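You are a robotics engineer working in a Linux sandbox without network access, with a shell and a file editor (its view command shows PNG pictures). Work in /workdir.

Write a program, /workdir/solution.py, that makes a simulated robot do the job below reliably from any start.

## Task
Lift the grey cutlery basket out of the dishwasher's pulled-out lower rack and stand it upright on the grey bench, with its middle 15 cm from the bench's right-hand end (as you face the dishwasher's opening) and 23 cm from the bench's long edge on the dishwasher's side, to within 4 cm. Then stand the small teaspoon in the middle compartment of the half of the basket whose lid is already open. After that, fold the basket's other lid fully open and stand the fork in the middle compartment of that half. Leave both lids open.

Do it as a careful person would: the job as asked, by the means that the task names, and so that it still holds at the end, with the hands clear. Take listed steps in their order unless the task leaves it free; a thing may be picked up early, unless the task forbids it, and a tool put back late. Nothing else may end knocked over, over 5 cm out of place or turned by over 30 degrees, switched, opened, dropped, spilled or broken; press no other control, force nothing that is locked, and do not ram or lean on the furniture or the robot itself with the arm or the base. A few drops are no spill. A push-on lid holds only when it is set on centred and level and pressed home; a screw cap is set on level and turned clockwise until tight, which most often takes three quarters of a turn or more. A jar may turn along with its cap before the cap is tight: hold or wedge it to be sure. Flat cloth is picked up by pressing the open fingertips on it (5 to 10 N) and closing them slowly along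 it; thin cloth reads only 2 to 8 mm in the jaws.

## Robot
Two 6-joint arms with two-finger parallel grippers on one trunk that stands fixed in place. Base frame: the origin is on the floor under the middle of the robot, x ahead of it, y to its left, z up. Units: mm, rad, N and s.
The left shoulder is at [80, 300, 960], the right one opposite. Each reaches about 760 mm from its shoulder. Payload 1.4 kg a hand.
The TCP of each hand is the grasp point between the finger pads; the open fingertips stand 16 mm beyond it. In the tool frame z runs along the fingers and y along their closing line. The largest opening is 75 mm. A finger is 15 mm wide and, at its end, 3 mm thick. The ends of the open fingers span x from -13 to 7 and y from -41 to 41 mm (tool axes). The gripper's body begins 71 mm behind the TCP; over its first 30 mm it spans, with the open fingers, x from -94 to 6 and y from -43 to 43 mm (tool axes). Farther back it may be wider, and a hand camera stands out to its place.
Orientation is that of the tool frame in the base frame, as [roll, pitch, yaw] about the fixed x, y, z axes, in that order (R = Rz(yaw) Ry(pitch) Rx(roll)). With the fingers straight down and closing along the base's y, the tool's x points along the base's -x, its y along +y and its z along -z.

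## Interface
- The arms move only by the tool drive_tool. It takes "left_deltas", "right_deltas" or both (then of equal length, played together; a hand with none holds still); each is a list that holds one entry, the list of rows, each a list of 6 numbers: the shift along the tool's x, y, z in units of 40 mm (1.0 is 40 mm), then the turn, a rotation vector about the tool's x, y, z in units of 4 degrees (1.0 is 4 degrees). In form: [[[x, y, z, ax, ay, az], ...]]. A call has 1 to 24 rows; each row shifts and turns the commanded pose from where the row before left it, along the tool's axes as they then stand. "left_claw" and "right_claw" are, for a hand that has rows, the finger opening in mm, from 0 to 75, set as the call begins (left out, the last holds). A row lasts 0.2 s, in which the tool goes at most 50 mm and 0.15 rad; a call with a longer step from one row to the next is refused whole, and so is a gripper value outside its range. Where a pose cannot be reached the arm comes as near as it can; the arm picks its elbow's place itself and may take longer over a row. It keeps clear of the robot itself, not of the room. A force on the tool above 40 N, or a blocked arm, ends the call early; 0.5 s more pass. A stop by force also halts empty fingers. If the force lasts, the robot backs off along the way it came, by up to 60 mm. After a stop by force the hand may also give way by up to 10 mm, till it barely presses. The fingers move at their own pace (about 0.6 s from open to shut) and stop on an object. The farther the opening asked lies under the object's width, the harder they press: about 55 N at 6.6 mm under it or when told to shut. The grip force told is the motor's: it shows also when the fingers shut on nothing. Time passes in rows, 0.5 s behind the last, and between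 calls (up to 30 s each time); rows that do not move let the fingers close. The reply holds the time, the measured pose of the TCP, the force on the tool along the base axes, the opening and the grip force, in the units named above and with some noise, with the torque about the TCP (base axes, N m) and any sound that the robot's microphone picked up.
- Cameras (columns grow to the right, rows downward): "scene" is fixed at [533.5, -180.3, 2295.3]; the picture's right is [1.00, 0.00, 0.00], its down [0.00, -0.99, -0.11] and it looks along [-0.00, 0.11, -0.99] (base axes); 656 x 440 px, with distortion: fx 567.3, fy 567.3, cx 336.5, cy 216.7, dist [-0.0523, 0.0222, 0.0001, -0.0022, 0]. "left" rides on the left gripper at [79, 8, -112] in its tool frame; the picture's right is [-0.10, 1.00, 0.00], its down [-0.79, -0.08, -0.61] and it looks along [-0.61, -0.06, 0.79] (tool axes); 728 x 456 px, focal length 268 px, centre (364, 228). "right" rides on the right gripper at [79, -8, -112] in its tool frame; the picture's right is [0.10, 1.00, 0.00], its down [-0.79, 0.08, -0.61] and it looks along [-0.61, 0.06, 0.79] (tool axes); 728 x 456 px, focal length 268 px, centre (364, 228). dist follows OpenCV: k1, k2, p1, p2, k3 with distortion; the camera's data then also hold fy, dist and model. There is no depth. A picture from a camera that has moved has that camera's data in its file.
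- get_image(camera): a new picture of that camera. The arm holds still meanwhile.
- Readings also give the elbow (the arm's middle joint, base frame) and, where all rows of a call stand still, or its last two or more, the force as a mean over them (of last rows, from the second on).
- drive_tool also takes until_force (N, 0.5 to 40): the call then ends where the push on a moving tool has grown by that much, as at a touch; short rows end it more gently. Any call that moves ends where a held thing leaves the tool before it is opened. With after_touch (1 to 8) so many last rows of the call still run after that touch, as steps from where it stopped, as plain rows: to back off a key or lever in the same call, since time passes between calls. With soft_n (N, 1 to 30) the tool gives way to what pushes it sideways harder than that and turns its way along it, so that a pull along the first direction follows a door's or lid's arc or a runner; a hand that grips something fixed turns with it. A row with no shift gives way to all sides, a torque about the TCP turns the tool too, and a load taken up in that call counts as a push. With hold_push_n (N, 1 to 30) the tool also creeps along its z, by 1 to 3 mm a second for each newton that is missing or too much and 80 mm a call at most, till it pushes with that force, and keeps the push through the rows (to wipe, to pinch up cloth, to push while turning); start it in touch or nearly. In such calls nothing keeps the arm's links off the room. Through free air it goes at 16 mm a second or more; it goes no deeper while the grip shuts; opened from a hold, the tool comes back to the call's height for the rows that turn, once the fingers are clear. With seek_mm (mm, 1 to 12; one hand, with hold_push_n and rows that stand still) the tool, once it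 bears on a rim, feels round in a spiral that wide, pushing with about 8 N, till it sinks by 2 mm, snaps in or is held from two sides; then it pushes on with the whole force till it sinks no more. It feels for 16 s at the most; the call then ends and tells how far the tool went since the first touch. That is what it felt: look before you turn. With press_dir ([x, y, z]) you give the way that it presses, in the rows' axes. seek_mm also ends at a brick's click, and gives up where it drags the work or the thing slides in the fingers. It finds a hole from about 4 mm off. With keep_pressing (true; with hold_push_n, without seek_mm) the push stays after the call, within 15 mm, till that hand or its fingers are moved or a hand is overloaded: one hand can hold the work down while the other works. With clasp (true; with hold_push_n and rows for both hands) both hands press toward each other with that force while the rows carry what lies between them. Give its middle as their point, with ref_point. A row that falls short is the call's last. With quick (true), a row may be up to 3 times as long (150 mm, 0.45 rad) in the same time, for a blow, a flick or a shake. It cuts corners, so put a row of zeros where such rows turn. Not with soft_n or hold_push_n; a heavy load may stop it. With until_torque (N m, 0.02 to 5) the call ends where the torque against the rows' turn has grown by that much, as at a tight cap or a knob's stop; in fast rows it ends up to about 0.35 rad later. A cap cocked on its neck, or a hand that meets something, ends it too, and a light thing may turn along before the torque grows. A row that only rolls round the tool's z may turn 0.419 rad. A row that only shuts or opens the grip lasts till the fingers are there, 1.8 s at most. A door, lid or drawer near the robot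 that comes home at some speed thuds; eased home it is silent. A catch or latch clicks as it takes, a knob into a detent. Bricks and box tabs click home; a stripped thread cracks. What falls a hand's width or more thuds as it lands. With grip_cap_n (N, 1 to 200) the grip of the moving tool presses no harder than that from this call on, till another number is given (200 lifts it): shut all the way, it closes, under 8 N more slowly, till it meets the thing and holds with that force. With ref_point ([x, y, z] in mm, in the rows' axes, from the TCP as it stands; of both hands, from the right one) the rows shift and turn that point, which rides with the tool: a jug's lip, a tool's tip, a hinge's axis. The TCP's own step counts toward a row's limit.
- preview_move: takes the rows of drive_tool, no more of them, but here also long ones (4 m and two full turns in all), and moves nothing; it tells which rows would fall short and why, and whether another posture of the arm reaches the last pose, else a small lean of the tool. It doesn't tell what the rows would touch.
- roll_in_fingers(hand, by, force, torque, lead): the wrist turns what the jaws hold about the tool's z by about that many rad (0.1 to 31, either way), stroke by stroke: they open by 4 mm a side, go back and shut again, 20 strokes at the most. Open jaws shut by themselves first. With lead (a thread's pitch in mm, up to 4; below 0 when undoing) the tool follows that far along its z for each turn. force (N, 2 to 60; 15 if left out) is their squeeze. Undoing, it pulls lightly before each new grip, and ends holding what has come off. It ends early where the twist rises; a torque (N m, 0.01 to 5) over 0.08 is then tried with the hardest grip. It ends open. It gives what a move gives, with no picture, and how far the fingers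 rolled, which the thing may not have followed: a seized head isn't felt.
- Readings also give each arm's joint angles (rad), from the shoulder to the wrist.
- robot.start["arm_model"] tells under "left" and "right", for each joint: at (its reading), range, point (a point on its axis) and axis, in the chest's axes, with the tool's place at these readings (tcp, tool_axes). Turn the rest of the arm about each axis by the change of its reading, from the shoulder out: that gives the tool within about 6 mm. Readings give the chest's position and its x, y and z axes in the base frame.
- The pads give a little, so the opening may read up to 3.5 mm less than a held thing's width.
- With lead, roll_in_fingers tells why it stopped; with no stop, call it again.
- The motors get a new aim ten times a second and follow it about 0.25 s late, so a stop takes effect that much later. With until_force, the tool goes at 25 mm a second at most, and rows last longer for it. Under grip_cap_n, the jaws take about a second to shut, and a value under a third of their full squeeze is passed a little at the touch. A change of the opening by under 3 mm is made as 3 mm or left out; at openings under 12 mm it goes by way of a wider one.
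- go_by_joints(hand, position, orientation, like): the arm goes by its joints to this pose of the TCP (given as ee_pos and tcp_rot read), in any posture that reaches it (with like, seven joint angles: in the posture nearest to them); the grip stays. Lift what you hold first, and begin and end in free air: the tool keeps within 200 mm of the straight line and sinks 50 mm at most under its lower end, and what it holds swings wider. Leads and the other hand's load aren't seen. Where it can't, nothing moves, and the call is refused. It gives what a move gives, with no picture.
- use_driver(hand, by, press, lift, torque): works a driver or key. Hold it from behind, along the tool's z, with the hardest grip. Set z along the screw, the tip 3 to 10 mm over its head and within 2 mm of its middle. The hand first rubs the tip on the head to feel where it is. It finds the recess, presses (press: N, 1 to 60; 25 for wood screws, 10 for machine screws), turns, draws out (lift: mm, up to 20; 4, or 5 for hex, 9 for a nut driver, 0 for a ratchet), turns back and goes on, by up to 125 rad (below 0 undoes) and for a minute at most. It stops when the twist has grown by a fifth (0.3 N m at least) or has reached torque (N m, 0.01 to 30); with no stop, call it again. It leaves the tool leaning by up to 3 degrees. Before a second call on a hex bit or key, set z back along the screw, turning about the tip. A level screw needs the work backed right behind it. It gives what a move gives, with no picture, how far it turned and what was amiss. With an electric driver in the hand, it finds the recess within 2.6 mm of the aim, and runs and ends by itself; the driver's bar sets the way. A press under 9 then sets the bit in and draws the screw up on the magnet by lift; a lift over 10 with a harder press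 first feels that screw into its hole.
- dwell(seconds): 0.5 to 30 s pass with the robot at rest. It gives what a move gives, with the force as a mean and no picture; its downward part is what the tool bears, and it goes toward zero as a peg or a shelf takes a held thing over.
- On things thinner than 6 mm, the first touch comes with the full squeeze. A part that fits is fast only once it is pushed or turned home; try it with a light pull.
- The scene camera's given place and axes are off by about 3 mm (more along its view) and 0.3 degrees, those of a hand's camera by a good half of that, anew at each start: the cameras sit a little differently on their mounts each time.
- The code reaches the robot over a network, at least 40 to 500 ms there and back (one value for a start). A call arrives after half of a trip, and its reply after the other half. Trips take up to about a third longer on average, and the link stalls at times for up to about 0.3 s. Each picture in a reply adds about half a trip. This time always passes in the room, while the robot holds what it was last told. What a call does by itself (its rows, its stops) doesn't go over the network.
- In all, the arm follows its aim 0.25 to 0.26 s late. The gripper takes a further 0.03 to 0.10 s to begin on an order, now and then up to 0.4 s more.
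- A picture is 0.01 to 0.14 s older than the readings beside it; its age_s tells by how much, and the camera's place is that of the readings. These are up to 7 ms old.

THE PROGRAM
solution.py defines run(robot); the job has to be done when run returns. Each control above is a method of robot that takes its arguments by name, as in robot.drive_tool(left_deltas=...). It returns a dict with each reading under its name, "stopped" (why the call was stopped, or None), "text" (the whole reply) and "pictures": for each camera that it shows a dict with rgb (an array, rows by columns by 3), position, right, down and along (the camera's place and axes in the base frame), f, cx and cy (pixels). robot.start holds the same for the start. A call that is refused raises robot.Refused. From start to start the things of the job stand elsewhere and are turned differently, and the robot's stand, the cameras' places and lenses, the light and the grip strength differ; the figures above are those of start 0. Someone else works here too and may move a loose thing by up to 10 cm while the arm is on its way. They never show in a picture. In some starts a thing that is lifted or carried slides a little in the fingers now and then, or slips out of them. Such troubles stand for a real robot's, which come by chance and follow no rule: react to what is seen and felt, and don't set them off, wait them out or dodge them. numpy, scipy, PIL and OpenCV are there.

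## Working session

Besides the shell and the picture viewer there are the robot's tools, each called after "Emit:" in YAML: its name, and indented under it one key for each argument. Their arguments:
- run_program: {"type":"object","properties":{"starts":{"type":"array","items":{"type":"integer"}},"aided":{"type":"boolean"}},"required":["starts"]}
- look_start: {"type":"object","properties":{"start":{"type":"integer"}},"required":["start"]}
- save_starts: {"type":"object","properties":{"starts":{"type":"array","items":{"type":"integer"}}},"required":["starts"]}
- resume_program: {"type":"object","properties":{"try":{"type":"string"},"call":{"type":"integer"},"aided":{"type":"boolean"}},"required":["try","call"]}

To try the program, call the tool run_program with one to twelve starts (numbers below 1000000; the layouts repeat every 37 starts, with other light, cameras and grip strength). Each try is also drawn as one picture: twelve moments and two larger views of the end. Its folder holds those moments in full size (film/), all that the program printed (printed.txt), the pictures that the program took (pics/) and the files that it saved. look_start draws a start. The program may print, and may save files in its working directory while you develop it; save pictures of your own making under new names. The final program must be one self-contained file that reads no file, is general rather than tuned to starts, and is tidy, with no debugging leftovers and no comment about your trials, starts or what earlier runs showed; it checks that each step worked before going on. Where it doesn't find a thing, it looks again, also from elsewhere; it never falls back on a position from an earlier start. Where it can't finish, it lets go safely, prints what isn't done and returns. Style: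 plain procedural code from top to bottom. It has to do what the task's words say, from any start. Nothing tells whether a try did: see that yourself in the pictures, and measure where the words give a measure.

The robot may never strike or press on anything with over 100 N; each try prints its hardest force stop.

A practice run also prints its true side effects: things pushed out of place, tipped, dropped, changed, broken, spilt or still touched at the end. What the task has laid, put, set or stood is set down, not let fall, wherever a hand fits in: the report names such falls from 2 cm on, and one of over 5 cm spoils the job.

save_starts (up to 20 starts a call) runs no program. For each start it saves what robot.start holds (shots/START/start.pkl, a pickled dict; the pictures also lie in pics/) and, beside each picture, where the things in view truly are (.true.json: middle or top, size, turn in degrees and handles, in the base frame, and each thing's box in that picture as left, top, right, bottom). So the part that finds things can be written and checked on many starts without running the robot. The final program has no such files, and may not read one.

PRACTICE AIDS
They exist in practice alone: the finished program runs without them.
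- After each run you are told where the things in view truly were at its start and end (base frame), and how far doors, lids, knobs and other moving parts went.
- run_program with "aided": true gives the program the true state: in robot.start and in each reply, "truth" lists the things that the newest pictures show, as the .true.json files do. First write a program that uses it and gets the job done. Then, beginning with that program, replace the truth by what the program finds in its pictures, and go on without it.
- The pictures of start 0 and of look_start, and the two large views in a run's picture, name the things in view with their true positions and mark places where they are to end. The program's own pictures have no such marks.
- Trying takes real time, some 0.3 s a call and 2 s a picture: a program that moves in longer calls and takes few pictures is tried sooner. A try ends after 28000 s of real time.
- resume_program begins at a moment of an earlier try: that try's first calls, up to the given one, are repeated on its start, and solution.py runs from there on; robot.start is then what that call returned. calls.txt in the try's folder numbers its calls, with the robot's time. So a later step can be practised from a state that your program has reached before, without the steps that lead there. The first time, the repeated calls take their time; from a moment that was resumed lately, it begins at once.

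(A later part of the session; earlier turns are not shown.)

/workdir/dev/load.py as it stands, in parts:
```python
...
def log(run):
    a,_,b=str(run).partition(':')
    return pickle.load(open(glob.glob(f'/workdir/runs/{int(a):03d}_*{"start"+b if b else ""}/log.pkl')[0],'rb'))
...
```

```bash
cd /workdir && cat parts/60_cutlery* parts/90_run*; cat dev/mk.sh; cat dev/log_tail* ; cat dev/load.py
```

```text
# ---------------------------------------------------------------- the cutlery

def piece_grip(place, slope, roll=np.pi):
    """Tool poses in a lying piece's frame, with the fingertips on the bench at a place along it.

    The fingers point toward the head and down by the slope.
    """
    rot = pointing(0 * slope, slope, roll)
    return pose_of(np.stack([place + 0 * slope, 0 * slope, 7 * np.abs(np.cos(slope))], -1) - rot @ FINGERTIP, rot)


def end_grips(name):
    """Grips near the handle's end, from which the piece can be lowered into the basket."""
    place, slope, roll = combinations(END_GRIPS[name], np.array([48, 56, 64, 74]) * DEG, [np.pi, 0])
    return piece_grip(CUTLERY[name][0, 0] + place, slope, roll)


def middle_grips():
    slope, roll = combinations(np.arange(50, 131, 10) * DEG, [0, np.pi])
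    return piece_grip(-28, slope, roll)


def head_of(name):
    return CUTLERY[name][-1] * [1, 0, 1]


def pick_marks(hand, name, places, grips):
    """Marks for taking or laying the piece at each place with each grip."""
    poses = (places[:, None] @ grips).reshape(-1, 4, 4)
    return ease(hand, raised(poses, (0, 45, 90)), obstacles(hand, skip=('bench', name)), 50).reshape(len(places), -1)


def plan_standing(hand, name, grip, count=6000):
    """The mark and the tool's pose in the basket's frame at which the piece, so gripped, stands best in its compartment."""
    random = np.random.default_rng(0)
    lean = random.normal(size=(count, 3)) * [0.15, 0.15, 0]
    rot = spin(lean) @ turn(2, random.uniform(-np.pi, np.pi, count)) @ turn(1, np.pi / 2)
    foot = np.c_[HALF[name] * random.uniform(20, 60, count), random.uniform(-10, 10, count), random.uniform(7, 17, count)]
    poses = WORLD['basket'] @ pose_of(foot - rot @ head_of(name), rot) @ grip
    boxes, load = obstacles(hand, skip=('bench',)), carried(name, grip)
    marks = ease(hand, poses[:, None], boxes, 20, load)
    best = np.argsort(-marks)[:count // 40]
    marks = np.minimum(marks[best], ease(hand, raised(poses[best], range(25, 176, 25)), boxes, 10, load))
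    choice = np.argmax(marks - 0.2 * foot[best, 2])
    return marks[choice], inv(WORLD['basket']) @ poses[best[choice]]


def standing_options(name):
    """(mark, hand, grip) for the ways to stand the piece in the basket that are about as good as the best, which is first."""
    options = [(plan_standing(hand, name, grip, 2500)[0], hand, grip) for hand in SIDE for grip in end_grips(name)]
    options.sort(key=lambda option: -option[0])
    return [option for option in options if option[0] > min(options[0][0] - 1.5, 9)]


def sight_held_piece(hand):
    """Looks how the piece sits in the hand, and notes that if it shows clearly; gives the picture."""
    name, grip = ARM[hand]['holds'], ARM[hand]['grip']
    check_grip(hand, name)
    cam = look(hand)
    tool = cam['pose'] @ inv(ARM[hand]['mount'])
    pose, strength = track_piece(cam, name, tool @ inv(grip), apply(grip, FINGERTIP), [7, 1.5, 1, 0.03, 0.04, 0.03])
    change = inv(tool @ inv(grip)) @ pose  #D
    print('in hand', round(float(strength), 2), change[:3, 3], spin_vector(change[:3, :3]) / DEG, 'tip', apply(change, head_of(name)) - head_of(name))  #D
    if strength > 0.4:
        note_hold(hand, name, inv(pose) @ tool)
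    return cam


def pick_up(hand, name, grip):
    """Takes the piece from the bench."""
    park(other(hand))
    lying = WORLD['lying'][name]
    over = shifted(lying @ grip, [0, 0, 70])
    set_claw(hand, 75)
    cam = look_from(hand, (over @ ARM[hand]['mount'])[:3, 3], apply(lying, CUTLERY[name][[0, -1]] * [1.1, 0, 1]), joints_to_reach(hand, over))
    finds = [pose for merit, kind, pose in find_cutlery(cam, lying[:3, 3], 130, 7) if kind == name and merit > 0.22]
    if not finds:
        del WORLD['lying'][name]
        raise Setback('the %s is not where it was' % name)
    WORLD['lying'][name] = lying = finds[0]
    print(name, 'seen', lying[:3, 3], heading(lying[:, 0]) / DEG)  #D
    if pick_marks(hand, name, lying[None], grip[None]).max() < 0:
        raise Setback('the %s cannot be taken that way' % name)
    travel(hand, shifted(lying @ grip, [0, 0, 45]), claw=50)
    glide(hand, shifted(lying @ grip, [0, 0, 24]), step=12, within=1.5)
    lying, strength = track_piece(look(hand), name, WORLD['lying'].pop(name), np.zeros(3), [4, 3, 1.5, 1e-3, 1e-3, 0.03])
    print(name, 'tracked', lying[:3, 3], heading(lying[:, 0]) / DEG, strength)  #D
    if strength < 0.17:
        raise Setback('the %s is not where it was' % name)
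    glide(hand, shifted(lying @ grip, [0, 0, 14]), step=12, within=1.5)
    sink_to_touch(hand, 44)
    show(hand, 'touch')  #D
    take_hold(hand, name, grip)
    print('sits', (inv(lying) @ tool_now(hand))[:3, 3], grip[:3, 3], NOW[hand + '_opening'])  #D
    glide(hand, shifted(tool_aimed(hand), [0, 0, 80]), step=12)
    sight_held_piece(hand)


def lay_down(hand, place):
    name, pose = ARM[hand]['holds'], place @ ARM[hand]['grip']
    travel(hand, shifted(pose, [0, 0, 60]))
    glide(hand, shifted(pose, [0, 0, 22]), step=12)
    check_grip(hand, name)
    sink_to_touch(hand, 56)
    let_go(hand, 40)
    WORLD['lying'][name] = place
    glide(hand, shifted(tool_aimed(hand), [0, 0, 70]), step=15, within=None)


def plan_relay(name, options):
    """The mark, hand, grip and place for laying the piece anew so that one of the options can take it."""
    x, y, yaw = combinations(np.arange(60, 520, 40), np.arange(60, 700, 40), np.arange(0, 360, 20) * DEG)
    places = WORLD['bench'] @ upright(np.c_[x, y, 0 * x], yaw)
    lying, grips, places = WORLD['lying'][name], middle_grips(), places[room_to_stand(name, places) > 42]
    ready = np.max([pick_marks(hand, name, places, grip[None])[:, 0] for _, hand, grip in options], 0)
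    places, ready = places[ready >= min(ready.max(), 25)], ready[ready >= min(ready.max(), 25)]
    plans = []
    for hand in SIDE:
        taking = pick_marks(hand, name, lying[None], grips)
        laying = np.minimum(pick_marks(hand, name, places, grips), ready[:, None])
        marks = np.minimum(taking, laying)
        worth = np.minimum(marks, 30) + 0.3 * np.minimum(laying, 50) - 10 * np.abs(grips[:, 0, 2])
        place, grip = np.unravel_index(np.argmax(worth - 0.02 * norm(places[:, None, :3, 3] - lying[:3, 3], axis=2)), worth.shape)
        plans.append((marks[place, grip], hand, grips[grip], places[place]))
    return max(plans, key=lambda plan: plan[0])


def put_in_basket(hand):
    """Lowers the held piece, head first, to the floor of its compartment and leaves it there."""
    name = ARM[hand]['holds']
    within_basket = plan_standing(hand, name, ARM[hand]['grip'])[1]
    near_half = 1 if apply(inv(WORLD['basket']), links(hand, AT_WORK)[1])[0] > 0 else -1
    measure_basket(hand, near_half, joints_to_reach(hand, shifted(WORLD['basket'] @ within_basket, [0, 0, 175])))
    travel(hand, shifted(WORLD['basket'] @ within_basket, [0, 0, 175]))
    note_basket(sight_held_piece(hand))
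    mark, within_basket = plan_standing(hand, name, ARM[hand]['grip'], 12000)
    print('standing', mark, within_basket[:3, 3])  #D
    if mark < 2:
        raise Setback('the %s does not fit in as it is held' % name)
    travel(hand, shifted(WORLD['basket'] @ within_basket, [0, 0, 175]))
    for height in (140, 95, 50, 15):
        glide(hand, shifted(WORLD['basket'] @ within_basket, [0, 0, height]), step=10, within=1.5 if height > 90 else None)
        show(hand, 'foot %s' % apply(inv(WORLD['basket']) @ held_pose(hand), head_of(name)))  #D
        check_grip(hand, name)
        if lag(hand) > 12:
            raise Setback('the %s meets something on its way in' % name)
        if height == 95:
            note_basket(look(hand))
    sink_to_touch(hand, 56)
    foot = apply(inv(WORLD['basket']) @ held_pose(hand), head_of(name))
    show(hand, 'touch %s' % foot)  #D
    look(hand)  #D
    if (np.abs(foot - [41 * HALF[name], 0, 3]) > [38, 28, 25]).any():
        raise Setback('the %s is not on the floor of its compartment' % name)
    let_go(hand, 28)
    WORLD['standing'][name] = HALF[name]
    glide(hand, backed(tool_aimed(hand), 70), step=10, within=None)
    look(hand)  #D
    glide(hand, shifted(tool_aimed(hand), [0, 0, 90]), step=20, within=None)


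def stand_piece(name):
    """Sees to it that the piece stands in the middle compartment of its half."""
    for _ in range(4):
        if name in WORLD['standing']:
            return
        if name not in WORLD['lying'] and not find_piece(name):
            raise Setback('the %s is not to be seen on the bench' % name)
        for hand in SIDE:
            park(hand)
        options = standing_options(name)
        marks = [min(pick_marks(hand, name, WORLD['lying'][name][None], grip[None]).max(), 30) for _, hand, grip in options]
        print(name, 'options', ' '.join('%.0f%s%.0f/%.0f%s' % (m, h[0], np.arcsin(-g[2, 2]) / DEG, apply(g, FINGERTIP)[0], 'u' if g[2, 0] < 0 else '') for m, h, g in options), np.array(marks))  #D
        if max(marks) > 12:
            _, hand, grip = options[np.argmax([mark + 2 * option[0] * (mark > 12) for mark, option in zip(marks, options)])]
            pick_up(hand, name, grip)
            put_in_basket(hand)
        else:
            mark, hand, grip, place = plan_relay(name, options)
            print('relay', name, mark, hand, place[:3, 3], heading(place[:, 0]) / DEG, grip[:3, 2])  #D
            if mark < 0:
                del WORLD['lying'][name]
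                raise Setback('the %s is out of reach' % name)
            pick_up(hand, name, grip)
            lay_down(hand, place)
    raise Setback('the %s is not in the basket' % name)
# ---------------------------------------------------------------- the job

def get_bearings():
    """Surveys the room, calibrates both arms, and notes where the cutlery lies."""
    survey()
    for hand in SIDE:
        look(hand)
    for name in CUTLERY:
        if name not in WORLD['lying']:
            find_piece(name)


def check_the_end():
    """Makes sure that the lids are still open, the basket in its place, and no piece back on the bench."""
    for half in (1, -1):
        open_lid(half)
    find_basket()
    if not basket_at_goal(40):
        raise Setback('the basket has left its place')


def recover():
    for hand in SIDE:
        for _ in range(3):
            try:
                come_free(hand)
                break
            except (Setback, WORLD['robot'].Refused) as trouble:
                print('While coming free:', trouble)


def attempt(step, *args):
    """Runs a step, and after a setback again; tells whether it was done."""
    for _ in range(6):
        try:
            step(*args)
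            return True
        except (Setback, WORLD['robot'].Refused) as trouble:
            print('Setback:', trouble)
            recover()
    return False


def run(robot):
    NOW.update(robot.start)
    WORLD.update(robot=robot, lying={}, standing={}, lids={1: 0, -1: LID_OPEN})
    for hand in SIDE:
        mount = inv(read_pose(hand)) @ camera_of(robot.start, hand)['pose']
        ARM[hand] = {'offset': np.zeros(6), 'sightings': [], 'mount': mount, 'claw': 75, 'holds': None, 'load': NO_LOAD, 'trail': []}
        rest_where_it_is(hand)
    steps = [('find the dishwasher, the basket and the bench', get_bearings),
             ('stand the basket on the bench', move_basket),
             ('see that the first lid is open', open_lid, -1),
             ('stand the teaspoon in the basket', stand_piece, 'teaspoon'),
             ('see that the basket is still in its place', move_basket),
             ('open the second lid', open_lid, 1),
             ('stand the fork in the basket', stand_piece, 'fork'),
             ('check the result', check_the_end)]
    while steps and attempt(*steps[0][1:]):
        steps.pop(0)
    for hand in SIDE:
        attempt(park, hand)
    print('Not done: ' + '; '.join(step[0] for step in steps) if steps else 'Done.')
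#!/bin/bash
# mk.sh [extra files]: development build
cd /workdir; python3 - "$@" <<'P'
import glob,sys
open('solution.py','w').write('\n\n\n'.join(open(f).read().strip('\n') for f in sorted(glob.glob('parts/[0-9]*.py'))+sys.argv[1:]+['dev/log_tail.py'])+'\n')
P
python3 -m py_compile solution.py


# ---- development only
import pickle as _pickle, traceback as _tb
np.set_printoptions(precision=1, suppress=True, linewidth=170)
_LOG = []
class _Spy:
    def __init__(s, robot): s.r = robot; s.start = robot.start; s.Refused = robot.Refused; s.n = 0
    def __getattr__(s, name):
        def call(**k):
            r = getattr(s.r, name)(**k); s.n += 1
            import copy, sys
            f = sys._getframe(1); where = []
            while f and f.f_code.co_name != 'run': where.append(f.f_code.co_name); f = f.f_back
            _LOG.append(dict(n=s.n, call=name, args=k, reply=r, now={a: b for a, b in NOW.items() if a not in ('pictures', 'truth')}, arm=copy.deepcopy(ARM), world=copy.deepcopy({a: b for a, b in WORLD.items() if a != 'robot'}), where=where[::-1]))
            return r
        return call
def show(hand, tag=''):
    T, A = tool_now(hand), tool_aimed(hand)
    print(len(_LOG), tag, hand[0], 't', NOW['t'], 'p', T[:3, 3], 'err', T[:3, 3] - A[:3, 3], spin_vector(T[:3, :3] @ A[:3, :3].T) / DEG, 'F', NOW[hand + '_force'], 'open', NOW[hand + '_opening'])
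_run = run
def run(robot):
    try: _run(_Spy(robot))
    except Exception: print(_tb.format_exc())
    finally: _pickle.dump((robot.start, _LOG), open('log.pkl', 'wb'))
"""Loads the parts into one namespace, for offline tests."""
import glob,pickle,json,sys,time
for f in sorted(glob.glob('/workdir/parts/[0-9]*.py')): exec(compile(open(f).read(),f,'exec'))
np.set_printoptions(precision=1,suppress=True,linewidth=170)
def shot(s):
    st=pickle.load(open(f'/workdir/shots/{s}/start.pkl','rb'));t={}
    for c in ('left','right','scene'): t.update({x['name']:x for x in json.load(open(f'/workdir/shots/{s}/pics/000_{c}.true.json'))['things']})
    return st,t
def grid(ims,cols):
    H=max(i.shape[0] for i in ims);W=max(i.shape[1] for i in ims)
    M=np.zeros((H*((len(ims)+cols-1)//cols),W*cols,3),np.uint8)
    for k,i in enumerate(ims): M[k//cols*H:k//cols*H+i.shape[0],k%cols*W:k%cols*W+i.shape[1]]=i
    return M
def bgr(rgb,sc=1,gamma=1):
    im=np.uint8(255*(np.clip(np.nan_to_num(rgb),0,255)/255)**gamma)[:,:,::-1]
    return np.ascontiguousarray(cv2.resize(im,None,fx=sc,fy=sc,interpolation=cv2.INTER_CUBIC if sc>1 else cv2.INTER_AREA))
def draw(img,c,P,col=(0,0,255),sc=1):
    P=np.asarray(P,float);Q=np.concatenate([np.linspace(a,b,12) for a,b in zip(P,P[1:])]) if len(P)>1 else P
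    ok=apply(inv(c['pose']),Q)[:,2]>5
    uv=(project(c,Q[ok])+.5)*sc-.5
    if len(uv)>1: cv2.polylines(img,[np.int32(np.clip(uv,-1e4,1e4)*16)],False,col,1,cv2.LINE_AA,4)
    elif len(uv): cv2.circle(img,tuple(np.int32(uv[0]*16).tolist()),32,col,-1,cv2.LINE_AA,4)
def ticks(im,x0,y0,res,step=20):
    im=np.ascontiguousarray(im)
    for x in range(int(np.ceil(x0/step)*step),int(x0+im.shape[1]*res),step):
        cv2.putText(im,str(x),(int((x-x0)/res),10),0,.35,(0,255,255))
        for y in range(int(np.ceil(y0/step)*step),int(y0+im.shape[0]*res),step):
            cv2.drawMarker(im,(int((x-x0)/res),int((y-y0)/res)),(0,0,255),cv2.MARKER_CROSS,5);cv2.putText(im,str(y),(0,int((y-y0)/res)),0,.35,(0,255,255))
    return im
def wrapd(a): return (a+180)%360-180
def log(run):
    a,_,b=str(run).partition(':')
    return pickle.load(open(glob.glob(f'/workdir/runs/{int(a):03d}_*{"start"+b if b else ""}/log.pkl')[0],'rb'))
def shots_of(run):
    st,L=log(run);out=[]
    for e in L:
        if e['call']=='get_image':
            n=e['args']['camera'];c=camera_of(e['reply'],n);c.update(name=n,e=e)
            if n!='scene': NOW.update(e['now']);c['q']=read_joints(n);c['read']=read_pose(n)
            out.append(c)
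    return out
def truth(r): return {t['name']:t for t in r.get('truth',[])}
def dots(im,c,P,col=(0,0,255),sc=1):
    for uv in project(c,P): cv2.circle(im,tuple(np.int32(np.clip(((uv+.5)*sc-.5)*16,-3e4,3e4)).tolist()),12,col,-1,cv2.LINE_AA,4)
def draw_basket(im,c,B,sc=1,col=(0,0,255)):
    y=np.linspace(-112.2,112.2,15);z=BAR_MIDDLE+5.7-BAR_BOW*(y/POST)**2
    for x in(-10.2,10.2): draw(im,c,apply(B,np.vstack([[x,-112.2,131],np.c_[0*y+x,y,z],[x,112.2,131]])),col,sc)
    draw(im,c,apply(B,[[81,-112,127],[81,112,127],[-81,112,127],[-81,-112,127],[81,-112,127]]),(0,255,0),sc)
class Replay:
    """Feeds logged pictures to look()."""
    def __init__(s): s.e=None
    def get_image(s,camera): return s.e['reply']
def replay_looks(run):
    st,L=log(run);R=Replay();NOW.update(st);WORLD.update(robot=R,lying={},standing={})
    c=camera_of(st,'scene');WORLD['washer'],WORLD['basket']=find_dishwasher(c);WORLD['bench']=find_bench(c,WORLD['washer']);WORLD['lids']={1:0,-1:LID_OPEN}
    for h in SIDE: ARM[h]=dict(offset=np.zeros(6),claw=75,load=NO_LOAD,sightings=[],mount=inv(read_pose(h))@camera_of(st,h)['pose'])
    for e in L:
        if e['call']=='get_image' and e['args']['camera']!='scene':
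            R.e=e;NOW.update(e['now']);h=e['args']['camera'];c=look(h);c.update(name=h,e=e);yield c
def logged_cam(L,k):
    """The picture of call k as look() gave it (pose with the offsets of the following call)."""
    e=L[k];h=e['args']['camera'];c=camera_of(e['reply'],h);nx=L[min(k+1,len(L)-1)];c.update(e=e,world=nx['world'],arm=nx['arm'])
    if h=='scene': c['pose']=nx['world'].get('scene camera',c['pose']);return c
    m=nx['arm'][h]['mount'];read=c['pose']@inv(m);hide_hand(c,read,e['now'][h+'_opening']);c['q']=joints_for(h,read)
    c['tool']=tool_at(h,c['q']+nx['arm'][h]['offset']);c['pose']=c['tool']@m;return c
def all_cams(run):
    st,L=log(run);return [logged_cam(L,k) for k,e in enumerate(L) if e['call']=='get_image']
def limits(hand,P,boxes,claw,load=NO_LOAD,n=4):
    q=joints_to_reach(hand,P)[None];c,r=arm_balls(hand,q+ARM[hand]['offset'],claw,load);nh=len(hand_balls(claw));out=[]
    G=np.array([box_distance((boxes[0][k:k+1],boxes[1][k:k+1]),c)[0]-r for k in range(len(boxes[0]))])
    for k in np.argsort(G.min(1))[:n]:
        b=G[k].argmin();nm='hand%s'%hand_balls(claw)[b].round() if b<nh else 'load' if b<nh+len(load) else 'limb%d'%(b-nh-len(load))
        out.append('%.0f %s~box%s'%(G[k,b],nm,(2*boxes[1][k]).round()))
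    return ' | '.join(out)+' joints %.0f'%(joint_room(q)[0]/DEG)
def state(L,k):
    e=L[k];WORLD.clear();WORLD.update(e['world']);ARM.update(e['arm']);NOW.update(e['now'])
```

```bash
cd /workdir && ls runs | tail -8; ls runs/016_*start5; cat dev/v2.py dev/v3.py dev/t16.py dev/t35.py; cat runs/016_*start5/printed.txt | cut -c1-220 | head -120
```

```text
014_start21
014_start5
015_start21
015_start5
016_start0
016_start12
016_start21
016_start5
calls.txt
film
film.png
log.pkl
pics
printed.txt
solution.py
from load import *
st,L=log(sys.argv[1]);a=int(sys.argv[2]);b=int(sys.argv[3]) if len(sys.argv)>3 else None
for e in L[a:b]:
    r=e['reply']
    if e['call']=='drive_tool':
        h='left' if 'left_deltas' in e['args'] else 'right'
        NOW.update(r);ARM.update(e['arm']);T,A=tool_now(h),tool_aimed(h)
        print(e['n'],h[0],'/'.join(e['where'][-4:-1]),len(e['args'][h+'_deltas'][0]),'t',r['t'],T[:3,3],'err',T[:3,3]-A[:3,3],spin_vector(T[:3,:3]@A[:3,:3].T)/DEG,'bias',ARM[h]['bias']/DEG,r[h+'_opening'],r[h+'_force'],r['stopped'] or '',r.get('sound',''))
    else: print(e['n'],e['call'],e['args'])
from load import *
for run in sys.argv[1:]:
    st,L=log(run);print('==',run);last={}
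    for k,e in enumerate(L):
        t=truth(e['reply'])
        for n in ('cutlery basket','teaspoon','fork'):
            b=t.get(n)
            if b and e['call']=='get_image' and (n not in last or norm(np.array(b['centre'])-last[n])>2.5):
                last[n]=np.array(b['centre']);W=L[min(k+1,len(L)-1)]['world']
                M=W.get('basket') if n[0]=='c' else W['lying'].get(n)
                print(e['n'],e['args']['camera'],'/'.join(e['where'][-4:-1]),n,b['centre'],b.get('yaw'),b.get('tilt'),'model',(M[:3,3],round(heading(M[:,0])/DEG,1)) if M is not None else None)
from load import *
def setup(s):
    st,t=shot(s);NOW.update(st);WORLD.clear();WORLD.update(lying={},standing={},lids={1:0,-1:LID_OPEN})
    for h in SIDE:
        ARM[h]=dict(offset=np.zeros(6),claw=75,load=NO_LOAD,holds=None,trail=[],sightings=[],mount=inv(read_pose(h))@camera_of(st,h)['pose'])
        T=tool_at(h,PARKED);NOW[h+'_ee_pos']=T[:3,3];NOW[h+'_tcp_rot']=Rotation.from_matrix(T[:3,:3]).as_euler('xyz');rest_where_it_is(h)
    c=camera_of(st,'scene');WORLD['washer'],WORLD['basket']=find_dishwasher(c);WORLD['bench']=find_bench(c,WORLD['washer'])
    return t
def true_cutlery(t):
    for n in CUTLERY:
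        if n in t:
            c=np.array(t[n]['centre']);h=np.array(t[n]['handles'][0]);WORLD['lying'][n]=upright([c[0],c[1],710],heading(c-h))
from t16 import *
for s in map(int,sys.argv[1:]):
    t=setup(s);true_cutlery(t);t0=time.time();print('== start',s)
    try: hand,grip,stand=plan_carry()
    except Setback as e: print(e);continue
    WORLD['basket']=upright(stand[:3,3],heading(stand[:,0]))
    if not basket_at_goal(32):
        hand,grip,stand=plan_carry();WORLD['basket']=upright(stand[:3,3],heading(stand[:,0]))
    print(' time %.1f'%(time.time()-t0),'lid %.1f %s'%plan_lid(1)[:2])
    for n in CUTLERY:
        if n=='fork': WORLD['lids'][1]=LID_OPEN;WORLD['standing']={'teaspoon':-1};WORLD['lying'].pop('teaspoon',None)
        if n not in WORLD['lying']: print('  no',n);continue
        o=standing_options(n);marks=[pick_marks(h,n,WORLD['lying'][n][None],g[None]).max() for _,h,g in o];t0=time.time()
        print('  ',n,' '.join('%.0f%s%.0f/%.0f%s' % (m, h[0], np.arcsin(-g[2, 2]) / DEG, apply(g, FINGERTIP)[0], 'u' if g[2, 0] < 0 else '') for m, h, g in o),'direct %.0f'%max(marks),end=' ')
        m,h,g,p=plan_relay(n,o);print('relay %.0f'%m,h,p[:2,3],round(heading(p[:,0])/DEG),'%.1fs'%(time.time()-t0))
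find teaspoon [508.5 211.2 710. ] {'fork': array([320.3, 305.7]), 'teaspoon': array([506.4, 194.1])}
basket off by [ 365.3 -189.8  127.3]
stand [329.  -87.7 710. ] -105.0 worth 24.085803542981125 24.085803542981125 23.35882568359375 6
carry right [-57.   0.   0.] 1.0 6.0 [329.  -87.7 710. ] -105.0 23.35882568359375
Setback: the right hand does not see the basket
basket off by [ 365.3 -189.7  127.3]
stand [329.  -87.7 710. ] -105.0 worth 24.085803542981125 24.085803542981125 23.36956787109375 6
carry right [-57.   0.   0.] 1.0 6.0 [329.  -87.7 710. ] -105.0 23.36956787109375
41 lifted r t 101.1 p [ 695.5 -281.3 1214.4] err [  5.7  -0.4 -35.6] [-0.6  5.4 -0. ] F [-10.4, -0.7, -7.0] open 13.4
44 foot miss [ -4.8  -4.2 209.3] r t 111.4 p [ 337.3  -73.3 1131.5] err [  4.4  -0.5 -11.2] [-1.   2.4 -0.9] F [0.5, -0.4, 1.3] open 13.0
held miss [ 4.8 14.2 -0. ] 3.2433595535336366
46 foot miss [ -4.7  -3.5 188.7] r t 113.0 p [ 333.8  -88.1 1110.9] err [  5.2  -0.6 -12.7] [-0.8  2.6 -0.9] F [1.4, -0.1, -0.9] open 13.0
47 foot miss [ -5.5  -3.8 131.2] r t 114.5 p [ 332.9  -88.  1053.4] err [  4.3  -0.4 -11.8] [-0.9  2.6 -0.8] F [-0.3, -0.5, 0.4] open 13.0
held miss [-0.4 -0.4 -0. ] 0.21150970095850188
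49 foot miss [-8.5 -4.4 75.7] r t 116.4 p [330.6 -88.3 997.8] err [  1.5  -1.1 -11.4] [-0.9  2.7 -1. ] F [1.7, -0.4, -0.3] open 13.0
50 foot miss [-8.1 -4.3 31.4] r t 118.0 p [330.8 -88.1 953.6] err [  1.7  -0.9 -10.2] [-0.9  2.6 -1. ] F [-0.6, -1.1, 1.6] open 13.0
61 touch r t 128.6 p [332.1 -88.  928.3] err [ 3.1 -0.8  8.5] [ 0.8 -2.4 -0.2] F [-1.9, -0.2, 8.8] open 13.0
62 righted r t 130.6 p [ 327.  -107.9  922. ] err [3.8 1.3 9.5] [ 1.  -2.6  0.6] F [1.0, 2.2, 5.0] open 13.4
63 let go r t 132.6 p [ 327.  -107.5  924.5] err [ 3.8  1.7 12. ] [ 1.4 -2.8  0.9] F [0.3, -1.1, -1.1] open 36.2
basket off by [3.5 0.6 0. ]
lids [-2. 86.]
teaspoon options 12l48/-48 10l56/-48 10l64/-48 [-205.2 -205.2 -205.2]
relay teaspoon 33.37895584106445 left [481.5 220.1 710. ] -100.1 [-0.5  0.  -0.9]
teaspoon seen [503.9 192.3 708.3] 137.33161217487344
teaspoon tracked [504.4 191.2 706.6] 136.21505293268407 0.40071415817913036
87 touch l t 177.4 p [519.5 178.9 725. ] err [ 2.5 -0.2  8.6] [-0.5 -0.6 -0.3] F [-3.2, 1.0, 5.5] open 49.9
sits [-23.5  -2.3  18.5] [-17.4   0.   15.9] 6.2
Setback: the left arm was stopped: stopped in row 7 (left hand): the held thing left the tool; the commanded pose is now the measured one
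find teaspoon [514.6 197.6 710. ] {'fork': array([318.5, 304.1]), 'teaspoon': array([510.3, 181.1])}
teaspoon options 12l48/-48 10l56/-48 10l64/-48 [-205.2 -205.2 -205.2]
relay teaspoon 25.169645309448242 left [481.5 220.1 710. ] -100.1 [-0.5  0.  -0.9]
teaspoon seen [506.2 181.  711.3] 134.1320735896501
teaspoon tracked [509.3 179.6 708.1] 133.7975782386025 0.3143297839684583
110 touch l t 226.4 p [523.4 166.6 725.1] err [ 2.1 -0.4  7.1] [-0.1 -0.3  0. ] F [-5.6, 1.4, 4.0] open 50.2
sits [-22.8  -2.2  16.7] [-17.4   0.   15.9] 5.8
in hand 0.49 [ 0.5  2.8 -1.2] [4.7 2.5 3.6] tip [ 0.7  6.7 -4. ]
teaspoon options 12l48/-48 10l56/-48 10l64/-48 [30 30 30]
teaspoon seen [495.9 218.5 710.8] -84.13044043851782
teaspoon tracked [499.3 222.6 709.9] -83.91031367739583 0.3283784942854298
145 touch l t 279.4 p [494.7 279.1 730. ] err [1.4 0.4 7.5] [-0.1 -0.1 -0.3] F [-4.7, -2.7, 5.4] open 50.2
Setback: the left hand does not hold the teaspoon: it is 0.0 mm open
find teaspoon [501.2 234.  710. ] {'fork': array([317.8, 304.6]), 'teaspoon': array([497.7, 217.6])}
teaspoon options 12l48/-48 10l56/-48 10l64/-48 [30 30 30]
teaspoon seen [498.9 218.8 708.5] -83.93153341557185
teaspoon tracked [499.4 219.  706.7] -84.28169243719763 0.38022341829140827
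169 touch l t 331.9 p [495.1 276.4 730.1] err [1.3 1.2 6.8] [ 0.1 -0.   0.3] F [-5.8, -3.3, 4.9] open 49.9
Setback: the left hand does not hold the teaspoon: it is 0.0 mm open
find teaspoon [501.2 233.9 710. ] {'fork': array([319.5, 304.4]), 'teaspoon': array([499.5, 217.3])}
teaspoon options 12l48/-48 10l56/-48 10l64/-48 [30 30 30]
teaspoon seen [499.4 218.6 708.6] -84.34895715492772
teaspoon tracked [499.4 220.9 707.3] -83.77072618752902 0.442367974249916
197 touch l t 389.4 p [494.  276.8 730.2] err [ 0.8 -0.2  6.3] [ 0.1 -0.1 -0.1] F [-4.3, -1.0, 4.8] open 49.9
Setback: the left hand does not hold the teaspoon: it is 0.0 mm open
find teaspoon [501.2 233.9 710. ] {'fork': array([319.9, 305.2]), 'teaspoon': array([498.9, 217.8])}
teaspoon options 12l48/-48 10l56/-48 10l64/-48 [30 30 30]
teaspoon seen [497.4 218.7 709.9] -84.18944891733534
teaspoon tracked [499.3 220.9 707.1] -83.88141697500969 0.4136032170479264
219 touch l t 439.3 p [494.1 277.9 730.1] err [0.8 0.9 6.4] [-0.2  0.6  0.4] F [-4.6, -2.4, 5.2] open 49.4
Setback: the left hand does not hold the teaspoon: it is 0.0 mm open
find teaspoon [501.2 234.  710. ] {'fork': array([319.4, 305.1]), 'teaspoon': array([498.6, 218. ])}
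teaspoon options 12l48/-48 10l56/-48 10l64/-48 [30 30 30]
teaspoon seen [499.4 218.8 708.8] -84.53959075450989
teaspoon tracked [499.5 220.5 707.3] -84.34858637755056 0.38881662906096914
239 touch l t 486.6 p [493.9 276.7 730. ] err [-0.  -0.   6.1] [ 0.   0.2 -0.1] F [-5.0, -2.5, 5.0] open 49.9
Setback: the left hand does not hold the teaspoon: it is 0.0 mm open
Not done: stand the teaspoon in the basket; see that the basket is still in its place; open the second lid; stand the fork in the basket; check the result
```

View /workdir/start0/pics/000_scene.png

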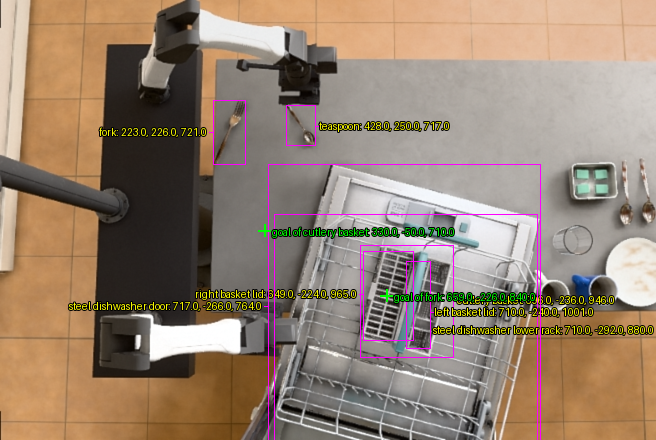

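```bash
cd /workdir && export OMP_NUM_THREADS=1 OPENBLAS_NUM_THREADS=1 && cat > dev/v4.py <<'E'
from load import *
import re
seen=set()
for run in sys.argv[1:]:
    st,L=log(run)
    for e in L:
        t=e['reply']['text']
        key=re.sub(r'[-0-9.]+','#',t.split('\n')[0])[:200]
        if key not in seen:
            seen.add(key);print(run,e['n'],e['call'],repr(t[:420]))
E
python3 dev/v4.py 16:21 16:5 16:12 16:0; python3 dev/v3.py 16:5 16:12 16:0 16:21 | cut -c1-230
```

```text
16:21 1 drive_tool 't: 2.8\nleft_ee_pos: [198.2, 299.6, 1076.4]\nleft_tcp_rot: [3.138, 0.621, 3.133]\nleft_force: [0.8, 2.5, 4.6]\nleft_wrist_torque: [0.03, -0.08, -0.09]\nleft_opening: 75.0\nleft_gripper_force: 0.0\nleft_joint angles: [0.007, -0.791, 0.0, 1.957, 1.354, 1.573, -0.002]\nleft_elbow: [-107.9, 300.9, 1146.0]\nright_ee_pos: [308.7, -300.0, 885.4]\nright_tcp_rot: [3.134, 0.014, 3.141]\nright_force: [0.1, -0.5, 0.6]\nright_wrist_torque: ['
16:21 3 get_image 'taken'
== 16:5
3 scene get_bearings/survey/look_from_above cutlery basket [696.0, -286.0, 946.0] 165.0 0 model (array([ 696.3, -279.2,  837.3]), np.float64(164.9))
3 scene get_bearings/survey/look_from_above teaspoon [509.0, 199.0, 717.0] 136.0 0 model None
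3 scene get_bearings/survey/look_from_above fork [321.0, 310.0, 721.0] -20.0 0 model None
45 scene move_basket/set_basket_down/sight_held_basket cutlery basket [335.0, -74.0, 1027.0] -102.0 9 model (array([ 696.5, -282.8,  836.7]), np.float64(165.0))
48 scene move_basket/set_basket_down/sight_held_basket cutlery basket [330.0, -87.0, 949.0] -105.0 9 model (array([ 696.5, -282.8,  836.7]), np.float64(165.0))
67 scene move_basket/find_basket/look_from_above cutlery basket [336.0, -98.0, 819.0] -105.0 0 model (array([334.5, -89.1, 710. ]), np.float64(-104.7))
69 left open_lid/measure_basket/look_from cutlery basket [336.0, -11.0, 819.0] -104.0 0 model (array([336.5, -29.7, 702.1]), np.float64(-103.2))
93 scene stand_piece/find_piece/look_from_above teaspoon [514.0, 186.0, 717.0] 135.0 18 model None
114 left stand_piece/pick_up/sight_held_piece teaspoon [509.0, 189.0, 787.0] 137.0 19 model None
135 left stand_piece/pick_up/look_from teaspoon [502.0, 225.0, 717.0] -84.0 18 model (array([495.9, 218.5, 710.8]), np.float64(-84.1))
== 16:12
3 scene get_bearings/survey/look_from_above cutlery basket [746.0, -286.0, 946.0] 165.0 0 model (array([ 747.6, -284. ,  837. ]), np.float64(165.4))
3 scene get_bearings/survey/look_from_above teaspoon [393.0, 112.0, 717.0] 73.0 0 model None
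3 scene get_bearings/survey/look_from_above fork [332.0, 281.0, 721.0] -153.0 0 model None
39 scene move_basket/set_basket_down/sight_held_basket cutlery basket [382.0, -83.0, 1029.0] -105.0 5 model (array([ 749.9, -284.8,  835.6]), np.float64(164.4))
42 scene move_basket/set_basket_down/sight_held_basket cutlery basket [378.0, -84.0, 952.0] -105.0 5 model (array([ 749.9, -284.8,  835.6]), np.float64(164.4))
62 scene move_basket/find_basket/look_from_above cutlery basket [382.0, -90.0, 819.0] -105.0 0 model (array([383. , -86.6, 710. ]), np.float64(-104.9))
64 left open_lid/measure_basket/look_from cutlery basket [376.0, -150.0, 819.0] -105.0 0 model (array([383. , -86.6, 710. ]), np.float64(-104.9))
93 left stand_piece/pick_up/sight_held_piece teaspoon [389.0, 112.0, 789.0] 74.0 0 model None
115 left stand_piece/pick_up/look_from teaspoon [384.0, 95.0, 717.0] -140.0 0 model (array([371.8,  85.4, 702.3]), np.float64(-139.5))
131 left stand_piece/pick_up/sight_held_piece teaspoon [385.0, 96.0, 787.0] -140.0 1 model None
133 left put_in_basket/measure_basket/look_from teaspoon [388.0, -31.0, 914.0] 84.0 73 model None
136 left stand_piece/put_in_basket/sight_held_piece teaspoon [382.0, -109.0, 958.0] 1.0 90 model None
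148 left attempt/stand_piece/put_in_basket teaspoon [389.0, -108.0, 896.0] 152.0 85 model None
162 left attempt/stand_piece/put_in_basket teaspoon [397.0, -107.0, 782.0] 156.0 86 model None
165 left attempt/stand_piece/put_in_basket teaspoon [399.0, -119.0, 780.0] 117.0 75 model None
== 16:0
3 scene get_bearings/survey/look_from_above cutlery basket [696.0, -236.0, 946.0] 165.0 0 model (array([ 697.1, -237.1,  837. ]), np.float64(165.3))
3 scene get_bearings/survey/look_from_above teaspoon [428.0, 250.0, 717.0] -57.0 0 model None
3 scene get_bearings/survey/look_from_above fork [223.0, 226.0, 721.0] 66.0 0 model None
28 scene move_basket/set_basket_down/sight_held_basket cutlery basket [331.0, -32.0, 1024.0] -106.0 9 model (array([ 700.8, -240. ,  838.4]), np.float64(164.8))
31 scene move_basket/set_basket_down/sight_held_basket cutlery basket [329.0, -28.0, 948.0] -105.0 9 model (array([ 700.8, -240. ,  838.4]), np.float64(164.8))
50 scene move_basket/find_basket/look_from_above cutlery basket [333.0, -39.0, 819.0] -105.0 0 model (array([331.8, -37.5, 710. ]), np.float64(-104.5))
== 16:21
3 scene get_bearings/survey/look_from_above cutlery basket [696.0, -236.0, 946.0] 165.0 0 model (array([ 694.5, -236.5,  837. ]), np.float64(165.2))
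3 scene get_bearings/survey/look_from_above teaspoon [476.0, 231.0, 717.0] -117.0 0 model None
3 scene get_bearings/survey/look_from_above fork [309.0, 191.0, 721.0] 81.0 0 model None
29 scene move_basket/set_basket_down/sight_held_basket cutlery basket [340.0, -29.0, 1019.0] -101.0 11 model (array([ 694.2, -232.8,  838. ]), np.float64(164.4))
32 scene move_basket/set_basket_down/sight_held_basket cutlery basket [326.0, -28.0, 942.0] -105.0 11 model (array([ 694.2, -232.8,  838. ]), np.float64(164.4))
53 scene move_basket/find_basket/look_from_above cutlery basket [274.0, -113.0, 819.0] -91.0 0 model (array([ 324.5, -114.9,  836.8]), np.float64(-91.0))
```

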